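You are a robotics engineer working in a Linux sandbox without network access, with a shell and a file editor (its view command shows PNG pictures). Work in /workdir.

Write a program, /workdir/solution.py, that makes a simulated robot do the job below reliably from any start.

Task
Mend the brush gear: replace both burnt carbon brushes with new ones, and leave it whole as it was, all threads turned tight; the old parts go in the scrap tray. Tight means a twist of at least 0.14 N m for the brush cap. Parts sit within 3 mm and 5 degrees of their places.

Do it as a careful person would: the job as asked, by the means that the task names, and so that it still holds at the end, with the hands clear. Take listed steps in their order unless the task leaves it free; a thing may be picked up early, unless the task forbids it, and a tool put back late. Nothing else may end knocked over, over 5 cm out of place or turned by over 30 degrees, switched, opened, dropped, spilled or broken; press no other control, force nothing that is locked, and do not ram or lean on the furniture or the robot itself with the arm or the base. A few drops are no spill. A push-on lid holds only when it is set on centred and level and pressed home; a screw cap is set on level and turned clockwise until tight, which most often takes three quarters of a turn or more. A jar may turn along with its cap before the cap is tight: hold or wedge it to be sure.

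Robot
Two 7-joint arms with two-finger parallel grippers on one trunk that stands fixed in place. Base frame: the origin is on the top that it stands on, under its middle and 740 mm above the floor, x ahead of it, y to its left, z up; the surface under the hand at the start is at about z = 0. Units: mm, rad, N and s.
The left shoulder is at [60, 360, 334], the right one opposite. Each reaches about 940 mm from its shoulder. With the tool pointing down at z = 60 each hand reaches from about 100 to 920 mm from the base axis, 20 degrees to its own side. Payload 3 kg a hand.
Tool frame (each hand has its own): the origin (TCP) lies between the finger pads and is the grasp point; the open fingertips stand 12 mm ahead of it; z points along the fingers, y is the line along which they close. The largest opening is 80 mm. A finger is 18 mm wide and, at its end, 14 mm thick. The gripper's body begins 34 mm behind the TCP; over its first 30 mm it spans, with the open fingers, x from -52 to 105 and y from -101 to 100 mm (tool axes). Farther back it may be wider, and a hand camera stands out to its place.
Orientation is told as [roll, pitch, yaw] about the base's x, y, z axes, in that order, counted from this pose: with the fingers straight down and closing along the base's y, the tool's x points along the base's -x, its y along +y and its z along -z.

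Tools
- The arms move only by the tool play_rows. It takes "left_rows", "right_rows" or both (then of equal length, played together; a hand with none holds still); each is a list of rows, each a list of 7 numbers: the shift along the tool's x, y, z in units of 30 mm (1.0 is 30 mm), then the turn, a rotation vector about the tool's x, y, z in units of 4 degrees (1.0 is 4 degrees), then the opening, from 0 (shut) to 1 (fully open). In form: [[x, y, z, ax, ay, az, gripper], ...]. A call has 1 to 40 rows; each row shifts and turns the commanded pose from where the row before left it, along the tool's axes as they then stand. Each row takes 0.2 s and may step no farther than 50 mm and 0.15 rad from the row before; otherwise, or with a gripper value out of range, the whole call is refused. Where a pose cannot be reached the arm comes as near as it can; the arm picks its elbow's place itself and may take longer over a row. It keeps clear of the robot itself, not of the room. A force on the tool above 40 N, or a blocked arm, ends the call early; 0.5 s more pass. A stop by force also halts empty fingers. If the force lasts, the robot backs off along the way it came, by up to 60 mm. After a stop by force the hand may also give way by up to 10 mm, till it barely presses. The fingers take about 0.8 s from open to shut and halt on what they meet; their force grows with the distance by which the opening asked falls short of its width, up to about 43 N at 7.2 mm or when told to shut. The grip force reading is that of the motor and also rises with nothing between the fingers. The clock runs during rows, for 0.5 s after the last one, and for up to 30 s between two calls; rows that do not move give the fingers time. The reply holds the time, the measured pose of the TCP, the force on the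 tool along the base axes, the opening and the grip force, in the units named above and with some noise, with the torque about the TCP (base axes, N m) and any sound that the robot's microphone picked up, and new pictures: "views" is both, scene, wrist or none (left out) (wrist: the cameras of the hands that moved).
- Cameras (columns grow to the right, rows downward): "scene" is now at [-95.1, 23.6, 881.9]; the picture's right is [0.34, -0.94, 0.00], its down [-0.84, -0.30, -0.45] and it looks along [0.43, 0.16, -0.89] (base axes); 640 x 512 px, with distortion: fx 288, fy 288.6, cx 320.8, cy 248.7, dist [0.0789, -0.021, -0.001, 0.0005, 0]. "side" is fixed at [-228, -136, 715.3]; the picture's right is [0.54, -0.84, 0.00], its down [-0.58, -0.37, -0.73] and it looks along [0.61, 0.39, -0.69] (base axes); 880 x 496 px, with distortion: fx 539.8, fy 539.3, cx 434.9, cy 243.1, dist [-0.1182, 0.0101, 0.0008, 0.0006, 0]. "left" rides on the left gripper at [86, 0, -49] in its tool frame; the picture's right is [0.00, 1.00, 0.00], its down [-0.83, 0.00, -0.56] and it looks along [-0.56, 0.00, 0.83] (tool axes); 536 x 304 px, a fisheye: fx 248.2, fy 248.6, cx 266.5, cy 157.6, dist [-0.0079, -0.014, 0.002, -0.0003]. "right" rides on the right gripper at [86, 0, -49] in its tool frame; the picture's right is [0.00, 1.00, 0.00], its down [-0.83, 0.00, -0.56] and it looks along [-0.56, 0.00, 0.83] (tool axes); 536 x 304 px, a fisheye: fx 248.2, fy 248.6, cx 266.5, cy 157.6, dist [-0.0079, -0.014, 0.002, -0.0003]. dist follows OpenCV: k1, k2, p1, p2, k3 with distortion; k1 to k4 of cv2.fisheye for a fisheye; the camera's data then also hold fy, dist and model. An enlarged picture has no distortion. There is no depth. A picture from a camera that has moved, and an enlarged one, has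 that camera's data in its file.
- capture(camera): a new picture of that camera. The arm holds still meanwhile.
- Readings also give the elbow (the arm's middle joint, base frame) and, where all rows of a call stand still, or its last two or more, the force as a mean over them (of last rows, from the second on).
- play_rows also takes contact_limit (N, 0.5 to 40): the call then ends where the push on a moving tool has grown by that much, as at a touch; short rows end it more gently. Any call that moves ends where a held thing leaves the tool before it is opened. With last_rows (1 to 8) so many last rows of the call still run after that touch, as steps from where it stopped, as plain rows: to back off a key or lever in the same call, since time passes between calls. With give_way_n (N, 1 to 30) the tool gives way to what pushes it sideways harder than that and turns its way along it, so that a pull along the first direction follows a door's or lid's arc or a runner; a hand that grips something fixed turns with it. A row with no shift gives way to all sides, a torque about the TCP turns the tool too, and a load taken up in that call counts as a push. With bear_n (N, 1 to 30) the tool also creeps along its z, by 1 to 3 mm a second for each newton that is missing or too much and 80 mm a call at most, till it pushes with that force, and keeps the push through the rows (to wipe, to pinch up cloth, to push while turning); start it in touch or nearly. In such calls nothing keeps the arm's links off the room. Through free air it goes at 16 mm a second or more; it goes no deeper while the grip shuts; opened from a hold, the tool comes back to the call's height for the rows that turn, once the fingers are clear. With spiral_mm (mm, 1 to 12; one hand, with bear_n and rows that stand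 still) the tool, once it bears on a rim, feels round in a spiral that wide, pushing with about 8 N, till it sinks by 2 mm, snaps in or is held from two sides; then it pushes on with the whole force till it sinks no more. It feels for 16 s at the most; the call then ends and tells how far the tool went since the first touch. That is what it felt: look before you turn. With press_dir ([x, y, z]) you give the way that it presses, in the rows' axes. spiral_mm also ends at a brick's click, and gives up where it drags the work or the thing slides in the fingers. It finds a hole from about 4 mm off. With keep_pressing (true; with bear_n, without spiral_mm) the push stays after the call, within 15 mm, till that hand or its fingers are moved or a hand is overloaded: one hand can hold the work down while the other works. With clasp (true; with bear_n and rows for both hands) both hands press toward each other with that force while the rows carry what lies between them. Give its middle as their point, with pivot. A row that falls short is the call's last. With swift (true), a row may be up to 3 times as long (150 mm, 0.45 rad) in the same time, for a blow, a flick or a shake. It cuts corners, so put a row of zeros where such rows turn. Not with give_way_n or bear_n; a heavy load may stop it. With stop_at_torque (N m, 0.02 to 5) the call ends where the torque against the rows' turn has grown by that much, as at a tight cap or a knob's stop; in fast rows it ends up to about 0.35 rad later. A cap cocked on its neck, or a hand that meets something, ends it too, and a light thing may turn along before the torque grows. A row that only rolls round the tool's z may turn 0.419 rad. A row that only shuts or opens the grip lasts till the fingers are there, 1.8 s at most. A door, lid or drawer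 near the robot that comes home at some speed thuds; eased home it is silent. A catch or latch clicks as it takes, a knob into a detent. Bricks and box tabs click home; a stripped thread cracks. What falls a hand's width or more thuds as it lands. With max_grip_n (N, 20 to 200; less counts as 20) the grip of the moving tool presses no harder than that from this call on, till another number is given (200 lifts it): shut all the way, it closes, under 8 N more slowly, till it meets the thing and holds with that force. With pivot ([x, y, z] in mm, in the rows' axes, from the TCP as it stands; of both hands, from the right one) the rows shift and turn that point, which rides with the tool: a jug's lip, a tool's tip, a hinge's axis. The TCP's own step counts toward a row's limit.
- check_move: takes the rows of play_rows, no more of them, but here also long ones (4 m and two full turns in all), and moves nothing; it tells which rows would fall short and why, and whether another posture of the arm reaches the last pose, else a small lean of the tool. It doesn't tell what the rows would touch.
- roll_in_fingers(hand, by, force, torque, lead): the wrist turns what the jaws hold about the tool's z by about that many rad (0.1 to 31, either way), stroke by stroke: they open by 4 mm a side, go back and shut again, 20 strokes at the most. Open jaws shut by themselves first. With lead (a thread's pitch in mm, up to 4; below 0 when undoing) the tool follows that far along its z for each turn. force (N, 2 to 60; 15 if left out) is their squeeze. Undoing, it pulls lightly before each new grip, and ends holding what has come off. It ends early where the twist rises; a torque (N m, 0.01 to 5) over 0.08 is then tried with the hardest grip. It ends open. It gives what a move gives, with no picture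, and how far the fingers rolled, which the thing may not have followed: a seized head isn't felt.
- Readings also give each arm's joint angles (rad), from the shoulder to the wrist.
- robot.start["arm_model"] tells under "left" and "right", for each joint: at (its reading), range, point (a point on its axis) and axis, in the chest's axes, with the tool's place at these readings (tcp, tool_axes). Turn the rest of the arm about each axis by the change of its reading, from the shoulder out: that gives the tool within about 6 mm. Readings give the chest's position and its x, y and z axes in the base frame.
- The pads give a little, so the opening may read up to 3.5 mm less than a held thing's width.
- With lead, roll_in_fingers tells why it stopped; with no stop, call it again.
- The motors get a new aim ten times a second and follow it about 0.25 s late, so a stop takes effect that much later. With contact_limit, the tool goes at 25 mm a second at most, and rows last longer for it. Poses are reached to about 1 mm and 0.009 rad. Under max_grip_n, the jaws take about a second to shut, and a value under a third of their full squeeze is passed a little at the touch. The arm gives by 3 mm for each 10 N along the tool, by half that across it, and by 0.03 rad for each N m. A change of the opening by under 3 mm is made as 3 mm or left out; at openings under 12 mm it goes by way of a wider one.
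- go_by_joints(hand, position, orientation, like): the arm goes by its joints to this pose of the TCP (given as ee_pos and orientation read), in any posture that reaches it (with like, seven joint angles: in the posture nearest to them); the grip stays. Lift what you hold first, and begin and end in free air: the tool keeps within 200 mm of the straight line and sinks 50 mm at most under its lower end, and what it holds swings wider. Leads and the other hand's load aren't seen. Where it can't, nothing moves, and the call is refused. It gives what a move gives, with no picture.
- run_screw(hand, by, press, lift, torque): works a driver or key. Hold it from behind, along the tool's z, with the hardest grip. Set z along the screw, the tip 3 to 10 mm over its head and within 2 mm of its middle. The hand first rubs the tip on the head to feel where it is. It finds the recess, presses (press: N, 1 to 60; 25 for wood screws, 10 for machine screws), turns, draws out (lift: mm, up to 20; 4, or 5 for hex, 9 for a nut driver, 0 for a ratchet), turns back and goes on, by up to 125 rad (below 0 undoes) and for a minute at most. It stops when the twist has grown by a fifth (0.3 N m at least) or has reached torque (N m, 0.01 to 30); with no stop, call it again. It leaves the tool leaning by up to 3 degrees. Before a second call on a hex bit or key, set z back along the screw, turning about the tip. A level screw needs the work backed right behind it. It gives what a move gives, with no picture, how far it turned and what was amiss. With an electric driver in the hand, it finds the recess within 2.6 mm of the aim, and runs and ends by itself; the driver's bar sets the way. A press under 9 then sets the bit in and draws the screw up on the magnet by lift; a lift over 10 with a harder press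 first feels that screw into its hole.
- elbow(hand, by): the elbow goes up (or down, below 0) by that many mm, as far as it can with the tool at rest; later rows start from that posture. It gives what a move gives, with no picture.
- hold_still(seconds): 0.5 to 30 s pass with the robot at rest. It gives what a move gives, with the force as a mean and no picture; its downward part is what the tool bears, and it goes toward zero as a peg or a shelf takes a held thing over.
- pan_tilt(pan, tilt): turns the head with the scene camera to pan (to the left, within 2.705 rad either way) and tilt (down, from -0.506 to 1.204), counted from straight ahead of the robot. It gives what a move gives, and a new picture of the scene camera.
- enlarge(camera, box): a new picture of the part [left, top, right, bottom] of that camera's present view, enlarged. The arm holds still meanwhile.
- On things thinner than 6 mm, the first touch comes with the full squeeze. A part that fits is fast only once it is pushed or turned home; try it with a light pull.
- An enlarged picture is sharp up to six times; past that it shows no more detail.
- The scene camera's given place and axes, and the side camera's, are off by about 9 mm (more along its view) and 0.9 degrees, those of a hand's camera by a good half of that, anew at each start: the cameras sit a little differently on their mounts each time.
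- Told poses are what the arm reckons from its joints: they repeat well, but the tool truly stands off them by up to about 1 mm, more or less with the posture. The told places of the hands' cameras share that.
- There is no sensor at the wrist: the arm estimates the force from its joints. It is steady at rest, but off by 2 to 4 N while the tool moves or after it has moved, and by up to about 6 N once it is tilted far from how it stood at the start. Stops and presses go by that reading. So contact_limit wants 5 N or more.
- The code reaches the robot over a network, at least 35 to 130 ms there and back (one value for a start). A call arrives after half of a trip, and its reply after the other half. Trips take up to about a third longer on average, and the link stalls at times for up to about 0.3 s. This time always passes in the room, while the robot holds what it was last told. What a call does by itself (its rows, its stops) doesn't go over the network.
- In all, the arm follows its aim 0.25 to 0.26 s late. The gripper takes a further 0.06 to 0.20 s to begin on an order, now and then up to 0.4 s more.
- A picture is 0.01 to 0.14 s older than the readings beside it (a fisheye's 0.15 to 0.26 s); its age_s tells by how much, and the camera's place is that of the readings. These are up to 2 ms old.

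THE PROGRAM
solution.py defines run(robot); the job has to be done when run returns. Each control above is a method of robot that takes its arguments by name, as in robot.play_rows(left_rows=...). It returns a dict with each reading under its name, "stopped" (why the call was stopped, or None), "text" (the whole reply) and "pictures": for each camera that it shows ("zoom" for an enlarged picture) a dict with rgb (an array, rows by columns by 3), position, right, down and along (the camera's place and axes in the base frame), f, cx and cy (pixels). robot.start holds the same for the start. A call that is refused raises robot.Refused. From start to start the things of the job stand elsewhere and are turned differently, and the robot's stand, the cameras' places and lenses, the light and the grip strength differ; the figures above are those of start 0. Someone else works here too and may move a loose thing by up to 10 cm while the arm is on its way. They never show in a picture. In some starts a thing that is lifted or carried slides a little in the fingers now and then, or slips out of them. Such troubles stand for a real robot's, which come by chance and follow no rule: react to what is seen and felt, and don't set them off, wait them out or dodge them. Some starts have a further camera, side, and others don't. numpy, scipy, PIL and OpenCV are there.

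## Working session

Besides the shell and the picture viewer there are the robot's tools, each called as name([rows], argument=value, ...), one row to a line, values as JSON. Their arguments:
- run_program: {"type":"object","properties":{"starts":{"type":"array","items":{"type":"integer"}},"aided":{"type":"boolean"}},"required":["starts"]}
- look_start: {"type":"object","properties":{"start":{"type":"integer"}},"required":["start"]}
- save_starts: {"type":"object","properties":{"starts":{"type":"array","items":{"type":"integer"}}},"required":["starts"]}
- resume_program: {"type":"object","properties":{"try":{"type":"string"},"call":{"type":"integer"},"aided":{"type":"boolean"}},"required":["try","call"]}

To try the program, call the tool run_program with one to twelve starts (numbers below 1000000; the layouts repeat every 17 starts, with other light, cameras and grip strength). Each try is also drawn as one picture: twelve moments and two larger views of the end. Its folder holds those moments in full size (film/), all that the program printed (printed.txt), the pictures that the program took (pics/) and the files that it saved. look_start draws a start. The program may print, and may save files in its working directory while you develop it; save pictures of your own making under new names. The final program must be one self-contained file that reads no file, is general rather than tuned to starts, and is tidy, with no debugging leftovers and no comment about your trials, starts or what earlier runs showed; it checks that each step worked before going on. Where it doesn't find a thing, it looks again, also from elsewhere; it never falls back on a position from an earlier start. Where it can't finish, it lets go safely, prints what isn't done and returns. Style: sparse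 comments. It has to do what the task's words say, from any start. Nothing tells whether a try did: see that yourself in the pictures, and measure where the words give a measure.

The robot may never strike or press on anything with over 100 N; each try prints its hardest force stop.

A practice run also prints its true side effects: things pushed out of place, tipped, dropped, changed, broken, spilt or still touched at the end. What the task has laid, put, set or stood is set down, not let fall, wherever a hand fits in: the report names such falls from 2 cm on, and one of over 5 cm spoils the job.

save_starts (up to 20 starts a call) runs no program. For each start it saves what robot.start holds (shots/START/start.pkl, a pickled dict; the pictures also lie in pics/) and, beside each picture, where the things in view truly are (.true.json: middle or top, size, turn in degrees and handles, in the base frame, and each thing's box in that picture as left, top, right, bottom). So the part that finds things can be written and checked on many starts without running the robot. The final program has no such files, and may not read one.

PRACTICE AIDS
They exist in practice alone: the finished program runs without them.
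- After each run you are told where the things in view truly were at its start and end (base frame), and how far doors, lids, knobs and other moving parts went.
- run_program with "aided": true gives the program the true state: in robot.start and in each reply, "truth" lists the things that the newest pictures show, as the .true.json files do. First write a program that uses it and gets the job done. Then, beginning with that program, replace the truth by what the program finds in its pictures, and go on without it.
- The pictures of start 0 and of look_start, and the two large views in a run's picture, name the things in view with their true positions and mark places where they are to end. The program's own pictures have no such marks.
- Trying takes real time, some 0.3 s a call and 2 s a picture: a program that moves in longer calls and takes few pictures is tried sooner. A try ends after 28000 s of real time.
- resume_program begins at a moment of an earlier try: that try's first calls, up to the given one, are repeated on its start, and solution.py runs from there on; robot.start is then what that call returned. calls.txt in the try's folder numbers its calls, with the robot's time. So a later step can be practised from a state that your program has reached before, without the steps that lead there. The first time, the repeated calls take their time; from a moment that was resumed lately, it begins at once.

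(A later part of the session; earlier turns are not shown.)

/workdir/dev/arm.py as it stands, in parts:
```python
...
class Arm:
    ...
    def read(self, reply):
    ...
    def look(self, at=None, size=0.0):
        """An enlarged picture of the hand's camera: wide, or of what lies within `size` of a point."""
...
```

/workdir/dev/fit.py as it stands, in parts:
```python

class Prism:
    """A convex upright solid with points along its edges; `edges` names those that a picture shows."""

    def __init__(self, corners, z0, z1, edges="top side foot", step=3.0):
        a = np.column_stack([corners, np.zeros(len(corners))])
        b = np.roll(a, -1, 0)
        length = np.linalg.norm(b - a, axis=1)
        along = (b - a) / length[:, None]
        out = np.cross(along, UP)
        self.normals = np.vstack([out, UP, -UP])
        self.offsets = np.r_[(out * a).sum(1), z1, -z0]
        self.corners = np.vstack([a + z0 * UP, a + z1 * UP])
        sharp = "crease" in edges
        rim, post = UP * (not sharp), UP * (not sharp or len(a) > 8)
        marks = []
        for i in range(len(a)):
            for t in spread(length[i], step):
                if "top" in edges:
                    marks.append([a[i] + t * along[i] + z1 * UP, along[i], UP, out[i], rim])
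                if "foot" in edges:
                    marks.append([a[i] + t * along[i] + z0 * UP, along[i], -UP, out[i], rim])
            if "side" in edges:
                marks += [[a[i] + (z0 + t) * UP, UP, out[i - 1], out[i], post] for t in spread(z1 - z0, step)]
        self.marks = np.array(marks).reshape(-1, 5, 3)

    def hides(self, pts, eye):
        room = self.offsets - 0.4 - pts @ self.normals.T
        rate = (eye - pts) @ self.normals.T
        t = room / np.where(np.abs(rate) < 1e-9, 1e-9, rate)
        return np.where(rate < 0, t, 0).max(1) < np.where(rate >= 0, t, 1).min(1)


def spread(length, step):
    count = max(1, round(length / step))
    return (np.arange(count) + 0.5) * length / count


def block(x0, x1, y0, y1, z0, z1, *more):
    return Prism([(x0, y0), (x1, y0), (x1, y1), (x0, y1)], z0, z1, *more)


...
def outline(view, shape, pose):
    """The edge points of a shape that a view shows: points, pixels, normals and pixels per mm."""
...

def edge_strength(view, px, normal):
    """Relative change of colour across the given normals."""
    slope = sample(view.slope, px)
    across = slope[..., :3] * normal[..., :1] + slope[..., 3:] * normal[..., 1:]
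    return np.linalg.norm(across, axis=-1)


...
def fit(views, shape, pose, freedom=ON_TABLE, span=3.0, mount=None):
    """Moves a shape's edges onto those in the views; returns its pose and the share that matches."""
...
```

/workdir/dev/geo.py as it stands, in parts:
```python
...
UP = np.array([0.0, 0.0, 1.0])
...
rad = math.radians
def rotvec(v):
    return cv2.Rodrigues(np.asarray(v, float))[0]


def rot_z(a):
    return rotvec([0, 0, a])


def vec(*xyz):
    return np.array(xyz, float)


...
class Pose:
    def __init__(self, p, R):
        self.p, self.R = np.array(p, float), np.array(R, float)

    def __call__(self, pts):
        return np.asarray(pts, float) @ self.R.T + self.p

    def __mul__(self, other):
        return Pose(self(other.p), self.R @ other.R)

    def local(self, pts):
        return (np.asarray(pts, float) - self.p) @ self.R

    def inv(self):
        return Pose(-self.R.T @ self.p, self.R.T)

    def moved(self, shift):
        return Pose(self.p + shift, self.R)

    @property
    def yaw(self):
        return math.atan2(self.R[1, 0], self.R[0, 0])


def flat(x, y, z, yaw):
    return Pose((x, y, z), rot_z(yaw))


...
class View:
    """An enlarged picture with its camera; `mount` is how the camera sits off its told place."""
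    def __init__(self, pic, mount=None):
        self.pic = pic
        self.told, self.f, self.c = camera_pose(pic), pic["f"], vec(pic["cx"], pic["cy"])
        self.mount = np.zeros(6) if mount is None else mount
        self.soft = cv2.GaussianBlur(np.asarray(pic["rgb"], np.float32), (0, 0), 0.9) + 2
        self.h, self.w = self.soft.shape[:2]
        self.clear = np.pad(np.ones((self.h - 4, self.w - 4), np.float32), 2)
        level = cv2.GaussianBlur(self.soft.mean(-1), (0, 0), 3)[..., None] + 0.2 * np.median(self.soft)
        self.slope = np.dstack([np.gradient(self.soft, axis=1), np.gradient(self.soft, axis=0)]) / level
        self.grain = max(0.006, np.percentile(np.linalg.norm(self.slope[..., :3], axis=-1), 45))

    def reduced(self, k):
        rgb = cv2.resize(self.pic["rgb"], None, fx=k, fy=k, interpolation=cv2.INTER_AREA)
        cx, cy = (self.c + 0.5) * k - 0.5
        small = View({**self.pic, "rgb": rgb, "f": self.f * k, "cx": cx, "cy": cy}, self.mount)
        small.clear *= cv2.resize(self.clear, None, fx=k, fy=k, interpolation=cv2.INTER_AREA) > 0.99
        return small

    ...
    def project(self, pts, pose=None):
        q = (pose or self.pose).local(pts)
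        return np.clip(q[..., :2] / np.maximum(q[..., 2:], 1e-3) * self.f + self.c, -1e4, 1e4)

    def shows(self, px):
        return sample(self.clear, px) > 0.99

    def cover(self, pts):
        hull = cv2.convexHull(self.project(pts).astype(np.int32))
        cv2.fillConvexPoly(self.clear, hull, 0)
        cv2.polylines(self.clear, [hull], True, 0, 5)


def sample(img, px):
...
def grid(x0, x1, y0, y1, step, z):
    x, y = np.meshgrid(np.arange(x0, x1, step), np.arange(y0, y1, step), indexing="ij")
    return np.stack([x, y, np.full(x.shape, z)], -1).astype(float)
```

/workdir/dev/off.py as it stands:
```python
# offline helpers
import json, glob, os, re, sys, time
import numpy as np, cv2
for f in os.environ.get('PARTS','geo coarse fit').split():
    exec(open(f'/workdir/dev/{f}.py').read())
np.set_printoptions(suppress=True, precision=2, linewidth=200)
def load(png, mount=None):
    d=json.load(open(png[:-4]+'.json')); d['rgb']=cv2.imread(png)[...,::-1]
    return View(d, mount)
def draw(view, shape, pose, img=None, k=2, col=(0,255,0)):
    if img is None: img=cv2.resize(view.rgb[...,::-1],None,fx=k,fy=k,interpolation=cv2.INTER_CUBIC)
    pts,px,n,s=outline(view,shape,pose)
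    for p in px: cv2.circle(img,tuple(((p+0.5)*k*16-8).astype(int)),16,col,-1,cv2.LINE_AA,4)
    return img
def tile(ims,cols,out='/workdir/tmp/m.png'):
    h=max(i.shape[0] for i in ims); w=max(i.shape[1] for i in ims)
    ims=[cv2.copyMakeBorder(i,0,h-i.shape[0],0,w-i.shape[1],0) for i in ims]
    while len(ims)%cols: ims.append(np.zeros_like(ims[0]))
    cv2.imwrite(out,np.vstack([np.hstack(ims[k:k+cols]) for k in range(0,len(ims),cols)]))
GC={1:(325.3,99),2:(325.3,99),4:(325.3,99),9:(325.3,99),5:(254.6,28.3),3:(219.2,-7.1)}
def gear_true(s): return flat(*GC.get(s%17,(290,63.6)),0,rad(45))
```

View /workdir/tmp/m.png

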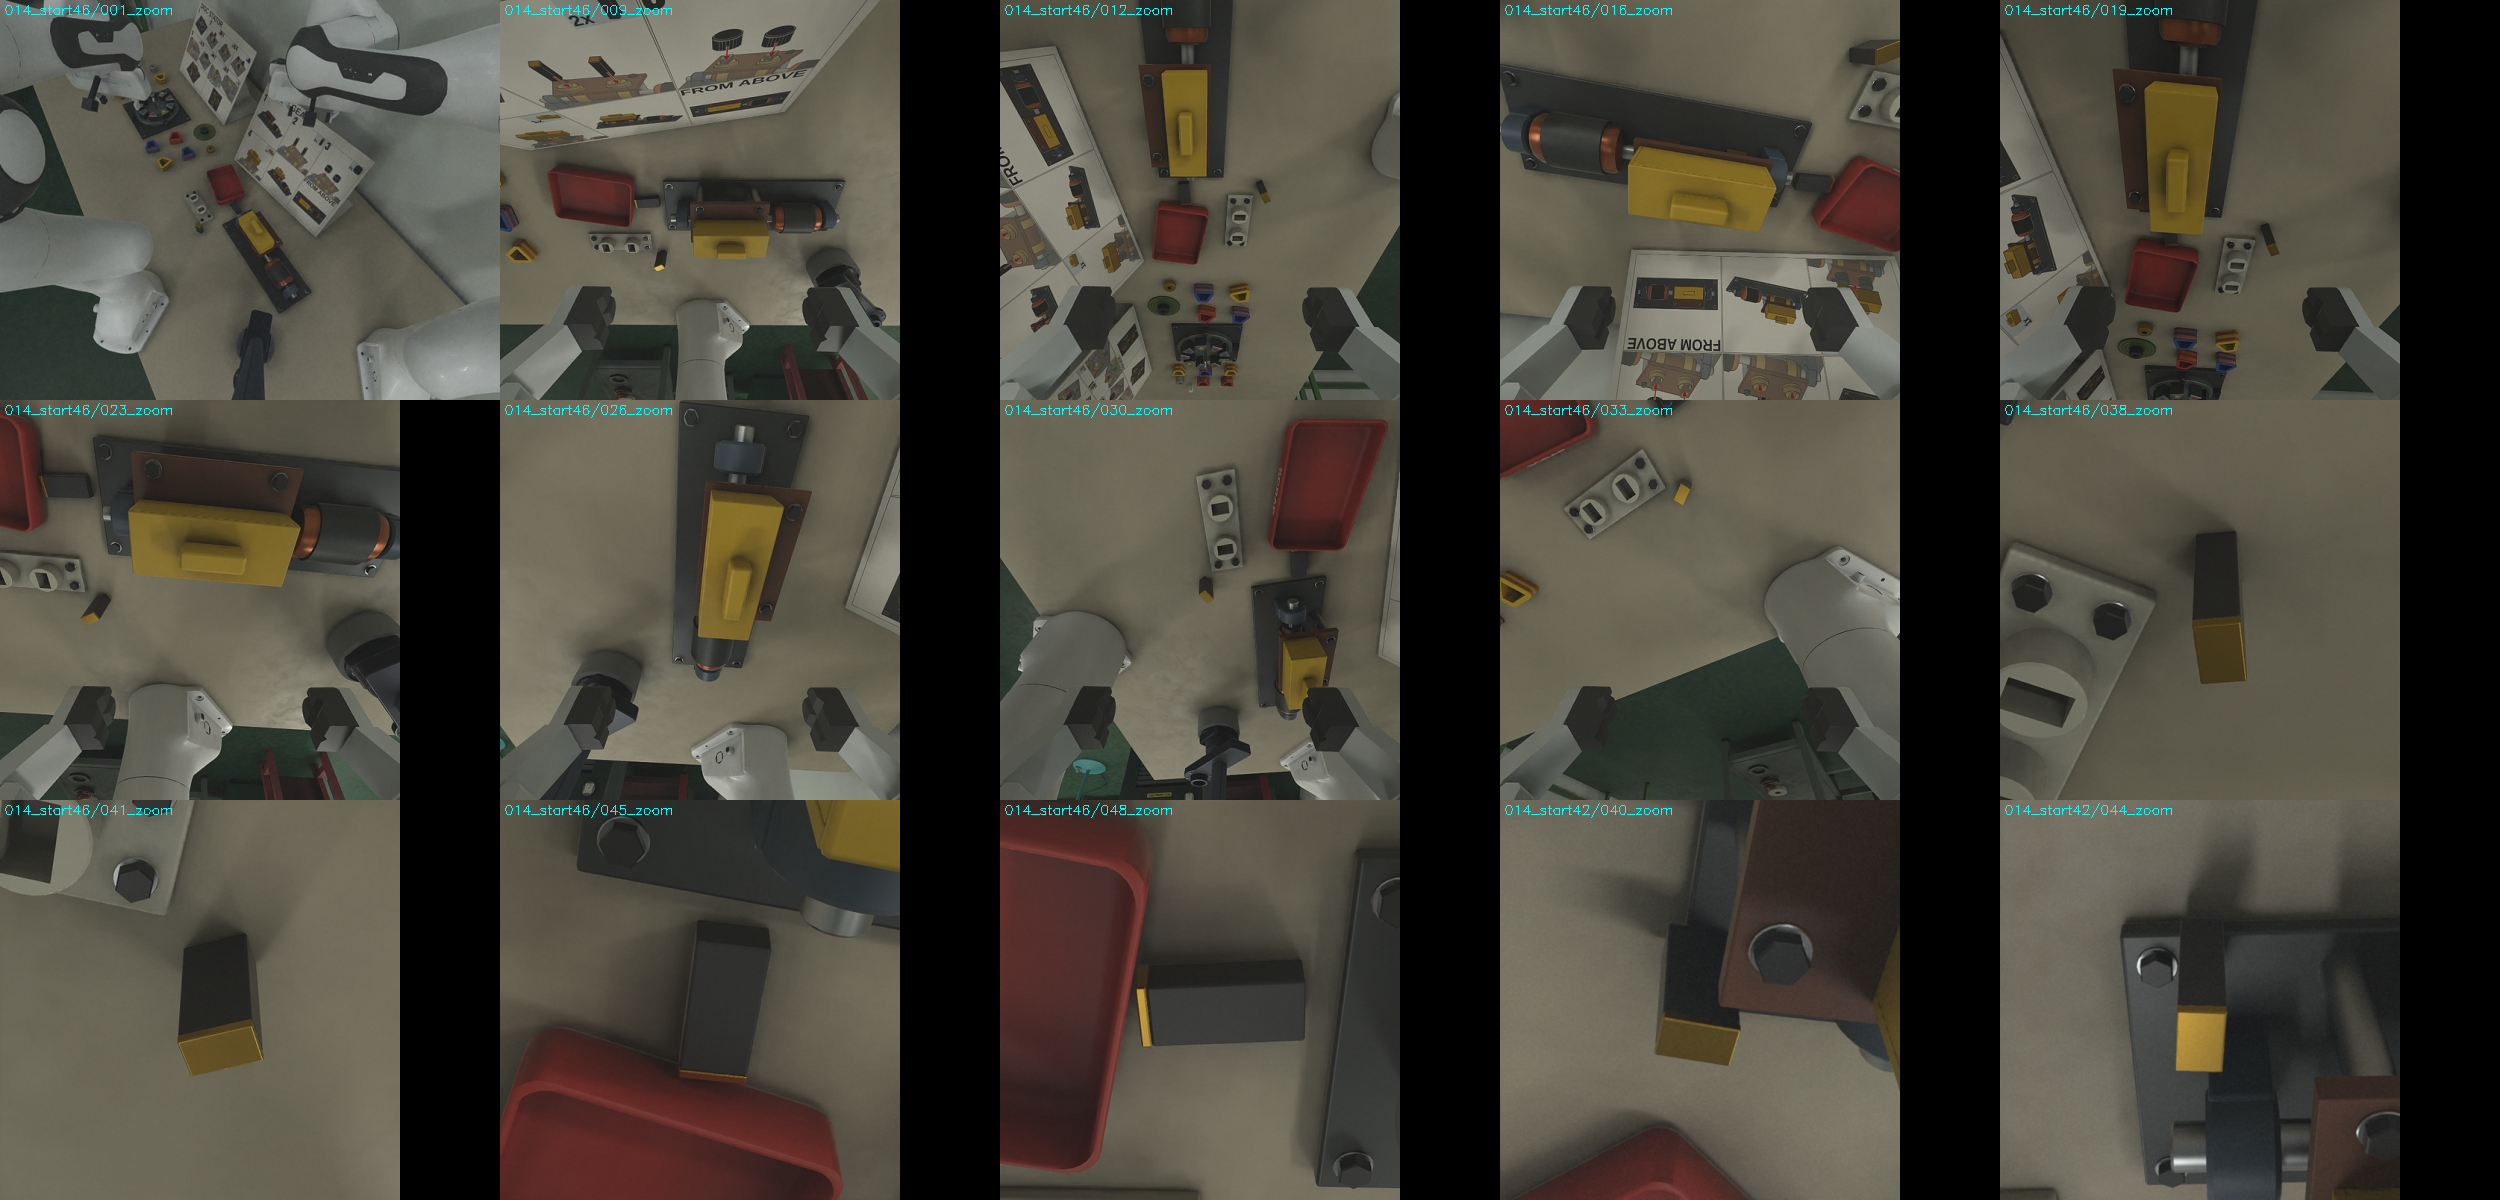

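```bash
cd /workdir; cat > dev/shapes.py <<'E'


GUARD_BODY = (-58.5, 58.5, -23.5, 23.5)
PLATE_TOP, DECK_TOP, NECK_TOP, HOLDERS = 8.0, 74.0, 88.0, (35.0, -35.0)
FRAME = [block(-213.6, 115.3, -59.2, 55.3, 0, PLATE_TOP), block(-63.5, 63.5, -54.6, 27.8, 65, DECK_TOP),
         block(-210, -63, -28, 28, 8, 70, ""), block(63, 100, -20, 20, 8, 64, ""),
         block(-56, 56, -50, 20, 8, 65, "")]
GEAR = FRAME + [block(*GUARD_BODY, DECK_TOP, 112.8, "top side foot crease"), block(-20, 20, -7, 7, 112, 134, "")]
E
cat > dev/calib.py <<'E'


def edge_score(view, shape, pose, shifts):
    pts, _, normal, _ = outline(view, shape, pose)
    if len(pts) < 8:
        return np.zeros(len(shifts))
    px = view.project(pose(pts) + shifts[:, None])
    return (np.minimum(edge_strength(view, px, normal) / 0.12, 1) * view.shows(px)).mean(1)


def calibrate(views, mount, rough):
    """Finds the gear's pose and, in `mount`, the camera's error, from views all round the gear."""
    seen = []
    for view in views:
        start = spot_gear(view, rough)
        if start is not None:
            pose, share = fit([view.reduced(0.5)], GEAR, start, FREE, 9)
            pose, share = fit([view], GEAR, pose, FREE, 3)
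            if share > 0.5:
                seen.append((view, pose))
    if len(seen) < 3:
        return None
    pts = np.vstack([part.corners for part in GEAR[1:]])

    def misses(x):
        gear, own = flat(x[0], x[1], 0, x[2]), Pose(x[3:6], rotvec(x[6:]))
        return np.r_[np.ravel([view.project(gear(pts), view.told * own) - view.project(pose(pts)) for view, pose in seen]),
                     x[3:6] / 6, x[6:] / 0.01]

    x = least_squares(misses, np.r_[rough.p[:2], rough.yaw, mount], loss="soft_l1", x_scale="jac").x
    mount[:] = x[3:]
    gear, share = fit(views, GEAR, flat(x[0], x[1], 0, x[2]), vec(5, 5, 0, 0.001, 0.001, 0.05), 2.5, mount)
    return flat(*gear.p, gear.yaw) if share > 0.5 else None
E
cat > dev/coarse.py <<'E'


def yellowness(rgb):
    r, g, b = np.moveaxis(rgb, -1, 0)
    return np.clip((np.log(g / b) - 0.45) / 0.3, 0, 1) * np.clip((0.55 - np.log(r / g)) / 0.15, 0, 1) * (r > g * 0.9)


def spot_gear(view, near=None):
    """Rough pose of the gear from its yellow guard: x points away from the rotor."""
    if near is None:
        pts, turns = grid(0, 900, -500, 700, 4, 112), np.arange(0, math.pi, rad(5))
    else:
        pts, turns = grid(-140, 141, -140, 141, 4, 105) + near.p, near.yaw + np.radians(np.arange(-8, 9, 2))
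    px = view.project(pts)
    yellow = sample(yellowness(view.soft).astype(np.float32), px) * view.shows(px)
    k = grid(-96, 97, -96, 97, 4, 0)
    best = (0, None, None)
    for a in turns:
        q = np.abs(k @ rot_z(a))
        core = (q[..., 0] < 58) & (q[..., 1] < 24)
        ring = (q[..., 0] < 90) & (q[..., 1] < 56) & ~((q[..., 0] < 68) & (q[..., 1] < 32))
        score = cv2.filter2D(yellow, -1, (core / core.sum() - ring / ring.sum()).astype(np.float32))
        top = np.unravel_index(score.argmax(), score.shape)
        if score[top] > best[0]:
            best = (score[top], pts[top], a)
    score, at, a = best
    if score < 0.55:
        return None
    poses = [flat(at[0], at[1], 0, a + turn) for turn in ((0, math.pi) if near is None else (0,))]
    rotor = grid(-200, -120, -40, 41, 8, 10)
    return min(poses, key=lambda g: np.median(sample(view.soft.mean(-1), view.project(g(rotor)))))
E
cat >> dev/off.py <<'E'
FINGER = np.array([(x, y, z) for x in (-10, 10) for y, z in ((0, 13), (15, 13), (50, -34), (8, -34), (0, -10))], float)
LENS=Pose([86,0,-49],Rotation.from_matrix(np.column_stack([[0,1,0],[-0.828,0,-0.5605],[-0.5605,0,0.828]])).as_matrix())
def wrist(png,m,width=80):
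    v=load(png,m); at=v.told*LENS.inv(); v.at=at
    for side in (-1,1): v.cover(at((FINGER+[0,width/2,0])*[1,side,1]))
    return v
BR={0:[(179,134,23,-106),(239,246,23,113)],1:[(231,426,23,59),(340,293,23,44)],2:[(259,173,23,34),(384,428,23,-92)],3:[(94,56,23,-133),(189,81,23,163)],4:[(225,216,23,-112),(255,184,23,30)],5:[(134,94,23,109),(252,280,23,91)],6:[(184,124,23,146),(294,317,23,-151)],7:[(159,182,23,-9),(529,237,23,172)],8:[(156,149,23,9),(394,89,31,41)],9:[(215,138,23,-101),(330,239,23,-20)],10:[(215,248,23,82),(275,221,23,-135)],11:[(232,167,23,140),(460,364,23,-171)],12:[(296,248,23,165),(406,158,6,85)],13:[(327,311,23,62),(430,430,23,156)],14:[(164,131,23,95),(399,200,6,-172)],15:[(241,256,23,0),(382,-24,23,-84)],16:[(154,131,23,-133),(326,-24,23,0)]}
S14=[35,36,37,41,42,44,45,46,47,48,49,50]
E
sed -i "s/'geo coarse fit'/'geo fit shapes coarse calib'/" dev/off.py
cat > dev/t4.py <<'E'
exec(open('/workdir/dev/off.py').read())
import pickle
out={}
for s in S14:
    fs=sorted(glob.glob(f'runs/014_start{s}/pics/*zoom.png'))
    t=time.time()
    rough=spot_gear(load(fs[0])); m=np.zeros(6)
    vs=[wrist(f,m) for f in fs[1:]]
    G=calibrate(vs[2:6],m,rough)
    T=gear_true(s)
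    if G is None: print(s,'fail'); continue
    shares=[round(fit([v],GEAR,G,vec(.01,.01,0,0,0,0),1.5)[1],2) for v in vs[:7]]
    offs=[(fit([v],GEAR,G,vec(5,5,0,0,0,.02),3)[0].p-G.p)[:2].round(1).tolist() for v in vs[:7]]
    print(s,(rough.p-T.p)[:2].round(),(G.p-T.p)[:2],round(math.degrees(G.yaw)-45,2),m*[1,1,1,1e3,1e3,1e3],round(time.time()-t,1),np.array(shares),offs,round(vs[0].grain,3))
    out[s]=(m,G.p,G.yaw)
pickle.dump(out,open('tmp/cal14.pkl','wb'))
E
python dev/t4.py
```

```text
35 [-17.  13.] [-0.53 -0.57] -0.55 [-4.79  0.54  2.32 -5.58  0.12  0.99] 1.7 [0.73 0.83 0.96 0.89 0.84 0.89 0.44] [[0.8, 2.3], [-0.3, 0.5], [0.1, 0.0], [-0.1, -0.1], [0.2, -0.2], [-0.0, 0.0], [-1.5, 1.4]] 0.009
36 [-1. 17.] [ 0.97 -0.69] -0.07 [ -1.24  -1.42  -2.23 -13.41  -4.3   -4.54] 1.7 [0.92 0.86 1.   0.97 0.75 0.97 0.93] [[0.3, 0.6], [0.3, 0.1], [0.1, -0.1], [-0.1, -0.0], [0.1, -0.2], [0.1, 0.2], [-0.9, 0.2]] 0.006
37 [ 9. 15.] [ 0.85 -0.23] 0.03 [ 1.76 -6.32  4.71 -3.86  3.68  1.83] 1.6 [0.56 0.84 1.   0.97 0.85 0.92 0.8 ] [[-1.1, 2.1], [0.6, 0.3], [-0.1, -0.1], [0.1, 0.1], [0.2, -0.1], [-0.0, -0.1], [-1.3, -0.7]] 0.006
41 [-22.  -8.] [0.4  1.05] -0.73 [-5.55 -3.18 -1.83 -5.3   3.47  3.86] 1.7 [0.61 0.9  0.93 0.96 0.82 0.96 0.54] [[1.8, 2.1], [-0.2, -0.3], [0.2, 0.1], [-0.2, -0.2], [-0.2, -0.2], [0.1, 0.2], [-1.8, 0.8]] 0.006
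42 [  2. -12.] [0.79 0.29] 0.17 [  0.93   0.68   3.86 -10.23   0.85   0.14] 1.7 [0.91 0.95 0.99 0.94 0.74 0.94 0.88] [[-0.5, 0.6], [0.2, 0.3], [-0.0, 0.1], [0.1, -0.1], [-0.0, 0.3], [-0.0, -0.1], [0.0, -0.1]] 0.007
44 [-14.   0.] [-0.55 -2.26] 0.1 [-2.08 -7.05 -2.26  4.19 -0.65  0.62] 1.8 [0.93 0.89 0.96 0.97 0.78 0.94 0.97] [[-0.2, 0.1], [0.0, -0.3], [-0.1, -0.1], [-0.1, -0.1], [0.1, 0.2], [0.0, 0.1], [0.8, -0.1]] 0.006
45 [-2. -4.] [-0.87 -1.06] -0.19 [-0.05  2.47  3.77  0.42  1.4   0.72] 1.6 [0.78 0.98 0.99 0.94 0.77 0.93 0.62] [[0.3, 0.9], [0.5, 0.1], [-0.1, -0.0], [0.2, 0.2], [-0.0, -0.0], [0.0, 0.0], [-1.1, 1.2]] 0.006
46 [-14.  16.] [0.69 1.36] -0.01 [-2.68 -1.93  0.58 -7.62 -7.62 -3.68] 1.6 [0.88 0.92 0.99 0.87 0.82 0.9  0.97] [[-0.2, 1.5], [0.1, 0.6], [-0.4, -0.4], [-0.0, -0.0], [-0.0, 0.3], [0.1, -0.1], [0.2, 0.7]] 0.006
47 [2. 8.] [ 1.22 -0.26] 0.13 [ 4.74 -0.43 -9.16 -9.05 -0.28 -2.08] 1.6 [0.94 0.89 0.98 0.96 0.84 0.92 0.69] [[-1.3, 0.1], [0.4, 0.5], [0.1, -0.0], [-0.1, -0.1], [-0.1, -0.1], [0.3, 0.1], [1.3, -0.7]] 0.008
48 [ 2. -8.] [-1.36  0.36] -0.15 [-4.31 -5.24 -1.57 -6.81 -2.1   0.78] 1.6 [0.85 0.96 1.   0.96 0.79 0.95 0.66] [[0.4, 1.3], [0.5, 0.7], [-0.0, 0.1], [-0.1, -0.3], [-0.1, 0.3], [-0.0, -0.1], [-1.0, 1.1]] 0.006
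49 [ 2. -8.] [-0.67  1.68] -0.6 [-3.07 -1.61  1.88  2.45  3.06  3.21] 1.7 [0.42 0.86 0.99 0.95 0.75 0.95 0.13] [[0.6, 3.4], [-0.2, 0.7], [-0.1, 0.1], [0.3, 0.0], [0.0, 0.0], [-0.0, -0.2], [-3.5, 0.3]] 0.006
50 [18.  0.] [-1.63  0.16] 0.14 [-1.59  3.    8.12 -0.04 -2.13 -0.94] 1.6 [0.82 0.96 0.99 0.93 0.82 0.95 0.9 ] [[-0.2, 1.6], [0.2, 0.0], [-0.0, -0.0], [-0.2, -0.1], [0.1, 0.3], [-0.0, 0.0], [0.7, 1.4]] 0.006
```

```bash
cd /workdir; python - <<'E'
s=open('dev/calib.py').read()
s=s.replace('''def calibrate(views, mount, rough):
    """Finds the gear's pose and, in `mount`, the camera's error, from views all round the gear."""
    seen = []
    for view in views:''','''def calibrate(ring, others, mount, rough):
    """Finds the gear and, in `mount`, the camera's error; `ring` are views that differ by a roll of the hand."""
    seen = []
    for view in ring:''')
s=s.replace('''    gear, share = fit(views, GEAR, flat(x[0], x[1], 0, x[2]), vec(5, 5, 0, 0.001, 0.001, 0.05), 2.5, mount)
''','''    gear, _ = fit(ring + others, GEAR, flat(x[0], x[1], 0, x[2]), vec(5, 5, 0, 0, 0, 0.05), 5, mount)
    gear, share = fit(ring, GEAR, gear, vec(5, 5, 0, 0.001, 0.001, 0), 2.5, mount)
''')
open('dev/calib.py','w').write(s)
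s=open('dev/t4.py').read()
s=s.replace("calibrate(vs[2:6],m,rough)","calibrate(vs[2:6],vs[:2]+vs[6:7],m,rough)")
s=s.replace("    out[s]=","""    tint=np.median(np.vstack([v.soft[:380][v.clear[:380]>0] for v in vs[2:6]]),0)
    def st(c): c=np.vstack(c)/tint; f=np.column_stack([c.mean(1),np.log(c[:,0]/c[:,1]),np.log(c[:,1]/c[:,2])]); return np.percentile(f,[3,50,97],axis=0).T.round(2).tolist()
    body=[];head=[];tab=[]
    for x,y,z,yaw in BR[s%17]:
        if z<10: continue
        for v in vs[7:]:
            P=flat(x,y,z,rad(yaw)); px=v.project(P.p)
            if not v.shows(px[None])[0] or v.f<600: continue
            P,sh=fit([v],[block(-6,6,-10,10,-23,23,'top side foot crease')],P,vec(3,3,0,0,0,.05),2)
            head.append(sample(v.soft,v.project(P(grid(-4,4.1,-8,8.1,2,23)))).reshape(-1,3))
            body.append(sample(v.soft,v.project(P(grid(-3,3.1,-5,5.1,2,-15)))).reshape(-1,3))
    for v in vs[:7]:
        px=v.project(G(np.vstack([grid(-240,-120,-160,-80,5,0).reshape(-1,3),grid(-220,-120,62,90,5,0).reshape(-1,3)])))
        tab.append(sample(v.soft,px)[v.shows(px)])
    print('   tint',tint.round(),'body',st(body),'head',st(head),'table',st(tab))
    out[s]=""")
s=s.replace(",offs,",",offs[0],offs[6],")
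open('dev/t4.py','w').write(s)
E
python dev/t4.py
```

```text
35 [-17.  13.] [-0.4  -0.37] 0.1 [-5.69  0.56  2.36 -5.73  6.24 -8.21] 1.9 [0.95 0.85 0.96 0.89 0.84 0.88 0.93] [-0.5, 0.5] [1.0, 0.3] 0.009
   tint [118. 104.  84.] body [[0.36, 0.45, 0.54], [-0.07, -0.03, 0.0], [-0.18, -0.14, -0.08]] head [[0.69, 0.76, 0.85], [0.13, 0.15, 0.16], [0.48, 0.56, 0.64]] table [[0.8, 1.0, 1.18], [-0.04, -0.02, -0.0], [-0.08, -0.05, -0.03]]
36 [-1. 17.] [ 1.01 -0.69] 0.07 [ -1.45  -1.43  -2.22 -13.47  -2.96  -6.52] 1.9 [0.95 0.86 1.   0.97 0.75 0.97 0.9 ] [0.0, 0.2] [-0.4, -0.0] 0.006
   tint [96. 89. 73.] body [[0.4, 0.48, 0.58], [-0.06, -0.04, -0.02], [-0.15, -0.13, -0.1]] head [[0.74, 0.78, 0.81], [0.14, 0.15, 0.16], [0.5, 0.53, 0.55]] table [[0.85, 1.0, 1.12], [-0.03, -0.02, -0.01], [-0.07, -0.04, -0.03]]
37 [ 9. 15.] [ 0.88 -0.25] 0.15 [ 1.58 -6.33  4.71 -3.86  4.86  0.09] 2.0 [0.6  0.84 1.   0.97 0.85 0.92 0.87] [-1.3, 1.7] [-0.9, -0.9] 0.006
   tint [120. 111.  88.] body [[0.35, 0.44, 0.81], [-0.09, -0.05, 0.1], [-0.2, -0.16, 0.29]] head [[0.77, 0.93, 1.22], [0.12, 0.14, 0.15], [0.49, 0.58, 0.62]] table [[0.94, 1.21, 1.38], [-0.05, -0.03, -0.02], [-0.13, -0.07, -0.05]]
41 [-22.  -8.] [0.34 1.23] -0.23 [-6.32 -3.12 -1.81 -5.19  8.32 -3.11] 1.9 [0.89 0.9  0.93 0.96 0.83 0.96 0.93] [0.8, 0.6] [0.1, -0.0] 0.006
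   tint [106. 100.  82.] body [[0.4, 0.45, 0.62], [-0.08, -0.06, -0.04], [-0.17, -0.15, -0.12]] head [[0.68, 0.96, 1.53], [0.11, 0.14, 0.17], [0.4, 0.55, 0.64]] table [[0.81, 1.05, 1.26], [-0.04, -0.03, -0.01], [-0.08, -0.05, -0.04]]
42 [  2. -12.] [0.8  0.29] 0.14 [  0.97   0.68   3.86 -10.25   0.56   0.59] 1.9 [0.91 0.95 0.99 0.94 0.74 0.94 0.88] [-0.4, 0.7] [-0.1, -0.0] 0.007
   tint [98. 95. 79.] body [[0.34, 0.41, 0.52], [-0.11, -0.06, -0.03], [-0.21, -0.14, -0.11]] head [[0.67, 0.81, 1.39], [0.13, 0.16, 0.18], [0.42, 0.57, 0.68]] table [[0.87, 1.04, 1.19], [-0.04, -0.02, -0.0], [-0.08, -0.05, -0.03]]
44 [-14.   0.] [-0.55 -2.3 ] -0.07 [-1.82 -7.04 -2.26  4.22 -2.23  2.99] 1.9 [0.91 0.89 0.96 0.97 0.78 0.94 0.98] [0.1, 0.6] [0.1, 0.2] 0.006
   tint [96. 91. 78.] body [[0.42, 0.45, 0.76], [-0.05, -0.02, 0.15], [-0.16, -0.13, 0.5]] head [[0.43, 0.79, 1.22], [-0.04, 0.15, 0.16], [-0.14, 0.51, 0.55]] table [[0.8, 1.1, 1.46], [-0.06, -0.02, -0.01], [-0.15, -0.06, -0.05]]
45 [-2. -4.] [-0.89 -1.05] 0.11 [-0.47  2.46  3.76  0.34  4.28 -3.6 ] 1.8 [0.83 0.98 0.99 0.95 0.77 0.93 0.94] [-0.3, 0.1] [0.1, 0.7] 0.006
   tint [107.  99.  82.] body [[0.38, 0.47, 0.58], [-0.06, -0.05, -0.02], [-0.16, -0.13, -0.09]] head [[0.64, 0.81, 0.88], [0.12, 0.14, 0.15], [0.49, 0.56, 0.6]] table [[0.89, 1.09, 1.35], [-0.04, -0.03, -0.01], [-0.08, -0.05, -0.03]]
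46 [-14.  16.] [0.73 1.39] 0.12 [-2.86 -1.93  0.58 -7.64 -6.4  -5.58] 1.8 [0.91 0.92 0.99 0.87 0.82 0.9  0.98] [-0.2, 0.9] [0.7, 0.5] 0.006
   tint [94. 90. 73.] body [[0.41, 0.42, 0.43], [-0.06, -0.04, -0.02], [-0.15, -0.14, -0.12]] head [[0.58, 0.73, 0.85], [0.1, 0.15, 0.17], [0.25, 0.51, 0.55]] table [[0.95, 1.15, 1.3], [-0.03, -0.02, -0.01], [-0.07, -0.04, -0.02]]
47 [2. 8.] [ 1.18 -0.25] -0.12 [ 5.11 -0.4  -9.16 -9.03 -2.59  1.32] 1.8 [0.93 0.89 0.98 0.96 0.84 0.92 0.95] [-0.9, 0.8] [0.4, -0.3] 0.008
   tint [101.  94.  77.] body [[0.38, 0.45, 0.5], [-0.07, -0.04, -0.02], [-0.17, -0.13, -0.11]] head [[0.66, 0.79, 0.98], [0.13, 0.15, 0.17], [0.44, 0.52, 0.66]] table [[0.89, 1.1, 1.28], [-0.03, -0.02, -0.0], [-0.09, -0.05, -0.03]]
48 [ 2. -8.] [-1.39  0.35] 0.18 [-4.8  -5.22 -1.56 -6.86  0.93 -3.82] 1.8 [0.97 0.96 1.   0.96 0.8  0.95 0.96] [-0.2, 0.4] [0.2, 0.6] 0.006
   tint [127. 115.  87.] body [[0.38, 0.4, 0.57], [-0.06, -0.05, -0.03], [-0.17, -0.15, -0.1]] head [[0.62, 0.73, 0.9], [0.13, 0.15, 0.16], [0.47, 0.51, 0.53]] table [[0.83, 1.1, 1.23], [-0.02, -0.01, -0.0], [-0.09, -0.04, -0.03]]
49 [ 2. -8.] [-0.79  1.65] 0.2 [-4.23 -1.6   1.89  2.27 10.6  -8.16] 1.8 [0.82 0.88 0.99 0.95 0.75 0.95 0.84] [-1.0, 1.1] [-0.5, -1.1] 0.006
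   tint [101.  97.  83.] body [[0.41, 0.43, 0.5], [-0.07, -0.05, -0.03], [-0.15, -0.13, -0.11]] head [[0.64, 0.78, 1.64], [0.13, 0.15, 0.17], [0.5, 0.56, 0.67]] table [[0.88, 1.09, 1.25], [-0.04, -0.02, -0.01], [-0.09, -0.06, -0.04]]
50 [18.  0.] [-1.63  0.15] 0.2 [-1.66  3.01  8.12 -0.02 -1.59 -1.75] 1.8 [0.85 0.96 0.99 0.93 0.82 0.95 0.88] [-0.3, 1.4] [0.9, 1.3] 0.006
   tint [116. 108.  82.] body [[0.39, 0.47, 0.55], [-0.06, -0.04, -0.03], [-0.17, -0.15, -0.11]] head [[0.61, 0.75, 1.13], [0.13, 0.15, 0.17], [0.43, 0.53, 0.62]] table [[0.88, 1.13, 1.3], [-0.04, -0.02, -0.01], [-0.12, -0.08, -0.06]]
```

```bash
cd /workdir; python - <<'E'
s=open('dev/fit.py').read()
s=s.replace('''class Prism:
    """A convex upright solid with points along its edges; `edges` names those that a picture shows."""

    def __init__(self, corners, z0, z1, edges="top side foot", step=3.0):''','''class Prism:
    """A convex upright solid; `edges` names those that a picture shows, `colour` how its faces look."""

    def __init__(self, corners, z0, z1, edges="top side foot", colour=None, step=3.0):''')
s=s.replace('''        self.marks = np.array(marks).reshape(-1, 5, 3)
''','''        self.marks = np.array(marks).reshape(-1, 5, 3)
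        self.colour = colour
        middle = a.mean(0)
        skin = [(a[i] + t * along[i] + (z0 + h) * UP, out[i])
                for i in range(len(a)) for t in spread(length[i], 2 * step) for h in spread(z1 - z0, 2 * step)]
        skin += [(middle + k * (p - middle) + z * UP, way)
                 for p in a for k in (0.3, 0.6) for z, way in ((z0, -UP), (z1, UP))]
        self.skin = np.array(skin)
''')
s=s.replace('''def edge_strength(''','''def faces(view, shape, part, pose):
    eye = pose.local(view.pose.p)
    pts, normal = part.skin[:, 0], part.skin[:, 1]
    pts = pts[((eye - pts) * normal).sum(1) > 0.2 * np.linalg.norm(eye - pts, axis=1)]
    for other in shape:
        pts = pts[~other.hides(pts, eye)]
    return pts


def edge_strength(''')
open('dev/fit.py','w').write(s)
s=open('dev/calib.py').read()
a=s.index('def edge_score'); b=s.index('def calibrate')
open('dev/calib.py','w').write(s[:a]+s[b:])
E
cat > dev/shapes.py <<'E'


class Kind:
    """A sort of loose thing: its parts, the ways it can rest, and how it is searched for."""

    def __init__(self, name, shape, rests, period, step, size):
        self.name, self.shape, self.rests, self.period, self.step, self.size = name, shape, rests, period, step, size
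        self.corners = np.vstack([part.corners for part in shape])
        self.colours = {part.colour for part in shape} - {None}

    def resting(self, x, y, floor, yaw, rest=0):
        R = rot_z(yaw) @ self.rests[rest]
        return Pose((x, y, floor - (self.corners @ R[2]).min()), R)


ALL = "top side foot crease"
ON_END, ON_FACE, ON_EDGE, ON_HEAD = np.eye(3), rotvec([0, rad(90), 0]), rotvec([rad(90), 0, 0]), rotvec([math.pi, 0, 0])
PLATE_TOP, DECK_TOP, NECK_TOP, HOLDERS = 8.0, 74.0, 88.0, (35.0, -35.0)
PLATE = (-213.6, 115.3, -59.2, 55.3)
FRAME = [block(*PLATE, 0, PLATE_TOP), block(-63.5, 63.5, -54.6, 27.8, 65, DECK_TOP),
         block(-210, -63, -28, 28, 8, 70, ""), block(63, 100, -20, 20, 8, 64, ""), block(-56, 56, -50, 20, 8, 65, "")]
GEAR = FRAME + [block(-58.5, 58.5, -23.5, 23.5, DECK_TOP, 112.8, ALL), block(-20, 20, -7, 7, 112, 134, "")]
NEW = Kind("new brush", [block(-6, 6, -10, 10, -23, 20, "top side foot", "dark"),
                         block(-6, 6, -10, 10, 20, 23, ALL, "brass")],
           [ON_END, ON_FACE, ON_EDGE], (math.pi, 2 * math.pi, 2 * math.pi), 1.5, 26)
TRAY = Kind("scrap tray", [block(-69, 69, -49, 49, 0, 30, "top side foot", "red", 6)], [ON_END], (math.pi,), 4, 86)
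E
cat > dev/sight.py <<'E'


def ramp(x, zero, one):
    return np.clip((x - zero) / (one - zero), 0, 1)


def hues(rgb, tint):
    """Brightness, redness and yellowness as against the table top."""
    c = rgb / tint.astype(np.float32)
    return c.mean(-1), np.log(c[..., 0] / c[..., 1]), np.log(c[..., 1] / c[..., 2])


def paint(view, tint):
    light, red, yellow = hues(view.soft, tint)
    view.tint = tint
    view.colour = {
        "dark": ramp(light, 0.8, 0.62) * ramp(abs(red), 0.2, 0.12) * ramp(yellow, 0.15, 0.03),
        "brass": np.maximum(ramp(yellow, 0.1, 0.3) * ramp(red, 0.4, 0.28), ramp(view.soft[..., 0], 235, 250)),
        "red": ramp(red, 0.6, 0.8),
        "rust": ramp(red, 0.1, 0.2) * ramp(red, 0.7, 0.55) * ramp(yellow, 0.35, 0.2),
    }
    return view


def bare_table(view):
    light, red, yellow = hues(cv2.GaussianBlur(view.soft, (0, 0), 1.5), view.tint)
    slope = np.linalg.norm(view.slope, axis=-1)
    even = (slope < max(0.035, 4.5 * view.grain)) & (light > 0.45) & (abs(red) < 0.1) & (abs(yellow - 0.03) < 0.15)
    even = cv2.morphologyEx((even * view.clear).astype(np.uint8), cv2.MORPH_OPEN, np.ones((3, 3)))
    _, label = cv2.connectedComponents(even, connectivity=4)
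    area = np.bincount(label.ravel())
    keep = (area > 400) & (np.bincount(label.ravel(), yellow.ravel()) > -0.085 * area)
    keep[0] = False
    return cv2.morphologyEx(keep[label].astype(np.uint8), cv2.MORPH_CLOSE, np.ones((3, 3))) > 0


def depth_of(view, solids, grow=0.0):
    """For each pixel, the depth of the nearest of some (shape, pose) pairs."""
    depth = np.full((view.h, view.w), 1e4, np.float32)
    for shape, pose in solids:
        eye = pose.inv() * view.pose
        for part in shape:
            px = view.project(pose(part.corners))
            (x0, y0), (x1, y1) = np.clip([px.min(0) - 30, px.max(0) + 30], 0, [view.w, view.h]).astype(int)
            rays = np.dstack([(grid(x0, x1, y0, y1, 1, 0)[..., :2] - view.c) / view.f, np.ones((x1 - x0, y1 - y0))])
            keep = slice(None) if len(part.normals) < 12 else np.r_[:len(part.normals) - 2:4, -2, -1]
            rate = (rays @ (part.normals[keep] @ eye.R).T).astype(np.float32)
            t = (part.offsets + grow - part.normals @ eye.p)[keep].astype(np.float32) / np.where(rate == 0, 1e-9, rate)
            enter, leave = np.where(rate < 0, t, 0).max(-1), np.where(rate >= 0, t, 1e4).min(-1)
            depth[y0:y1, x0:x1] = np.minimum(depth[y0:y1, x0:x1], np.where(enter < leave, enter, 1e4).T)
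    return depth


def in_sight(view, pts):
    """Pixels of some points, and whether neither a finger nor a known thing hides them."""
    px = view.project(pts)
    return px, view.shows(px) & (view.pose.local(pts)[..., 2] < sample(view.depth, px) + 4)


def likeness(view, kind, pose, shifts):
    """How well a view shows a thing at each shift of its pose, and how much of it would be in sight."""
    pts, _, normal, _ = outline(view, kind.shape, pose)
    if len(pts) < 8:
        return np.zeros(len(shifts)), np.zeros(len(shifts))
    px, seen = in_sight(view, pose(pts) + shifts[:, None])
    edges = (ramp(edge_strength(view, px, normal), view.grain, view.grain + 0.1) * seen).sum(1) / (seen.sum(1) + 4)
    score = edges
    for part in kind.shape:
        if part.colour:
            px, part_seen = in_sight(view, pose(faces(view, kind.shape, part, pose)) + shifts[:, None])
            score = score * ((sample(view.colour[part.colour], px) * part_seen).sum(1) + 0.5) / (part_seen.sum(1) + 1)
    return score, seen.mean(1) * min(1.0, len(pts) / len(kind.shape[0].marks) * 3)


def rate(views, kind, pose, shifts=np.zeros((1, 3))):
    score, weight = np.array([likeness(view, kind, pose, shifts) for view in views]).transpose(1, 0, 2)
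    return (score * weight ** 2).sum(0) / ((weight ** 2).sum(0) + 0.1)


def seeds(views, kind, pts, floor):
    """Cells of a grid over which all views show the thing's colours."""
    for view in views:
        view.own = np.max([view.colour[c] for c in kind.colours], 0)
    best = np.zeros(pts.shape[:2], np.float32)
    for rest in range(len(kind.rests)):
        height = np.ptp(kind.corners @ kind.rests[rest][2])
        votes, count = 0, 0.3
        for share in (0.2, 0.6, 0.95):
            for view in views:
                px, seen = in_sight(view, pts + (floor + share * height)[..., None] * UP)
                colour = view.colour["brass"] if kind is NEW and rest == 0 and share > 0.9 else view.own
                votes, count = votes + sample(colour, px) * seen, count + seen
        on_plate = (floor > 0) * (rest > 0) * 0.3
        best = np.maximum(best, votes / count - on_plate)
    return cv2.GaussianBlur(best.astype(np.float32), (0, 0), 0.1 * kind.size / (pts[1, 0, 0] - pts[0, 0, 0]))


def match(views, kind, at, floor, span, rests=None):
    """The best resting pose of a thing within `span` of a place, and its score."""
    def sharpness(view):
        px, seen = in_sight(view, (at + UP * (floor + 10))[None])
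        return seen[0] * view.f / np.linalg.norm(view.pose.p - at)

    views = sorted((view for view in views if sharpness(view) > 0), key=sharpness, reverse=True)[:4]
    if not views:
        return None, 0.0
    coarse = [view.coarser(1.6 / kind.step / sharpness(view)) for view in views[:3]]
    shifts = grid(-span, span + 0.1, -span, span + 0.1, kind.step, 0).reshape(-1, 3)
    tries = []
    for rest in range(len(kind.rests)) if rests is None else rests:
        reach = np.linalg.norm((kind.corners @ kind.rests[rest].T)[:, :2], axis=1).max()
        options = []
        for yaw in np.arange(0, kind.period[rest], min(rad(15), 3.5 * kind.step / reach)):
            pose = kind.resting(at[0], at[1], floor, yaw, rest)
            score = rate(coarse, kind, pose, shifts)
            options.append((score.max(), pose.moved(shifts[score.argmax()])))
        tries += sorted(options, key=lambda o: -o[0])[:2]
    top = max(score for score, _ in tries)
    poses = [fit(views, kind.shape, pose, span=2 * kind.step)[0] for score, pose in tries if score >= 0.7 * top]
    return max(((pose, rate(views, kind, pose)[0]) for pose in poses), key=lambda found: found[1])
E
python - <<'E'
s=open('/workdir/dev/geo.py').read()
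a=s.index('    def reduced('); b=s.index('    @property\n    def pose')
s=s[:a]+'''    def coarser(self, scale):
        """The same view with about `scale` times as many pixels a side."""
        k = 2 ** -round(-math.log2(min(scale, 1)))
        if k not in self.levels:
            def shrink(img, how=cv2.INTER_AREA):
                return cv2.resize(img, None, fx=k, fy=k, interpolation=how)

            cx, cy = (self.c + 0.5) * k - 0.5
            small = View({**self.pic, "rgb": shrink(self.pic["rgb"]), "f": self.f * k, "cx": cx, "cy": cy}, self.mount)
            small.clear *= shrink(self.clear) > 0.99
            small.depth = shrink(self.depth, cv2.INTER_NEAREST)
            small.colour = {name: shrink(img) for name, img in self.colour.items()}
            self.levels[k] = small
        return self.levels[k]

'''+s[b:]
s=s.replace('''        self.grain =''','''        self.depth, self.colour, self.levels = np.full((self.h, self.w), 1e4, np.float32), {}, {1: self}
        self.grain =''')
open('/workdir/dev/geo.py','w').write(s)
s=open('/workdir/dev/calib.py').read()
open('/workdir/dev/calib.py','w').write(s.replace('reduced(','coarser('))
E
sed -i "s/'geo fit shapes coarse calib'/'geo fit shapes coarse calib sight'/" dev/off.py
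cat >> dev/off.py <<'E'
import pickle
def setup(s):
    m,p,yaw=pickle.load(open('/workdir/tmp/cal14.pkl','rb'))[s]
    fs=sorted(glob.glob(f'/workdir/runs/014_start{s}/pics/*zoom.png'))
    vs=[wrist(f,m) for f in fs[1:]]
    tint=np.median(np.vstack([v.soft[:380][v.clear[:380]>0] for v in vs[2:6]]),0)
    G=flat(*p,yaw)
    for v in vs: paint(v,tint); v.depth=depth_of(v,[(GEAR,G)])
    return [v for v in vs if v.f<400],[v for v in vs if v.f>=400],G
E
cat > dev/t5.py <<'E'
exec(open('/workdir/dev/off.py').read())
ims=[]
for s in (35,46,50):
    t=time.time(); vs,cl,G=setup(s); print(time.time()-t)
    for v in vs[:8]:
        b=bare_table(v); im=v.pic['rgb'][...,::-1].copy(); im[b]=(im[b]*0.6+np.array([100,0,0])).astype(np.uint8); im[v.clear<1]//=3
        e=(v.depth<1e3).astype(np.uint8); im[cv2.morphologyEx(e,cv2.MORPH_GRADIENT,np.ones((2,2)))>0]=(0,255,0)
        ims.append(cv2.resize(im,None,fx=.7,fy=.7,interpolation=cv2.INTER_AREA))
tile(ims,6)
E
python dev/t5.py
```

```text
1.2528924942016602
1.4059019088745117
1.6706302165985107
```

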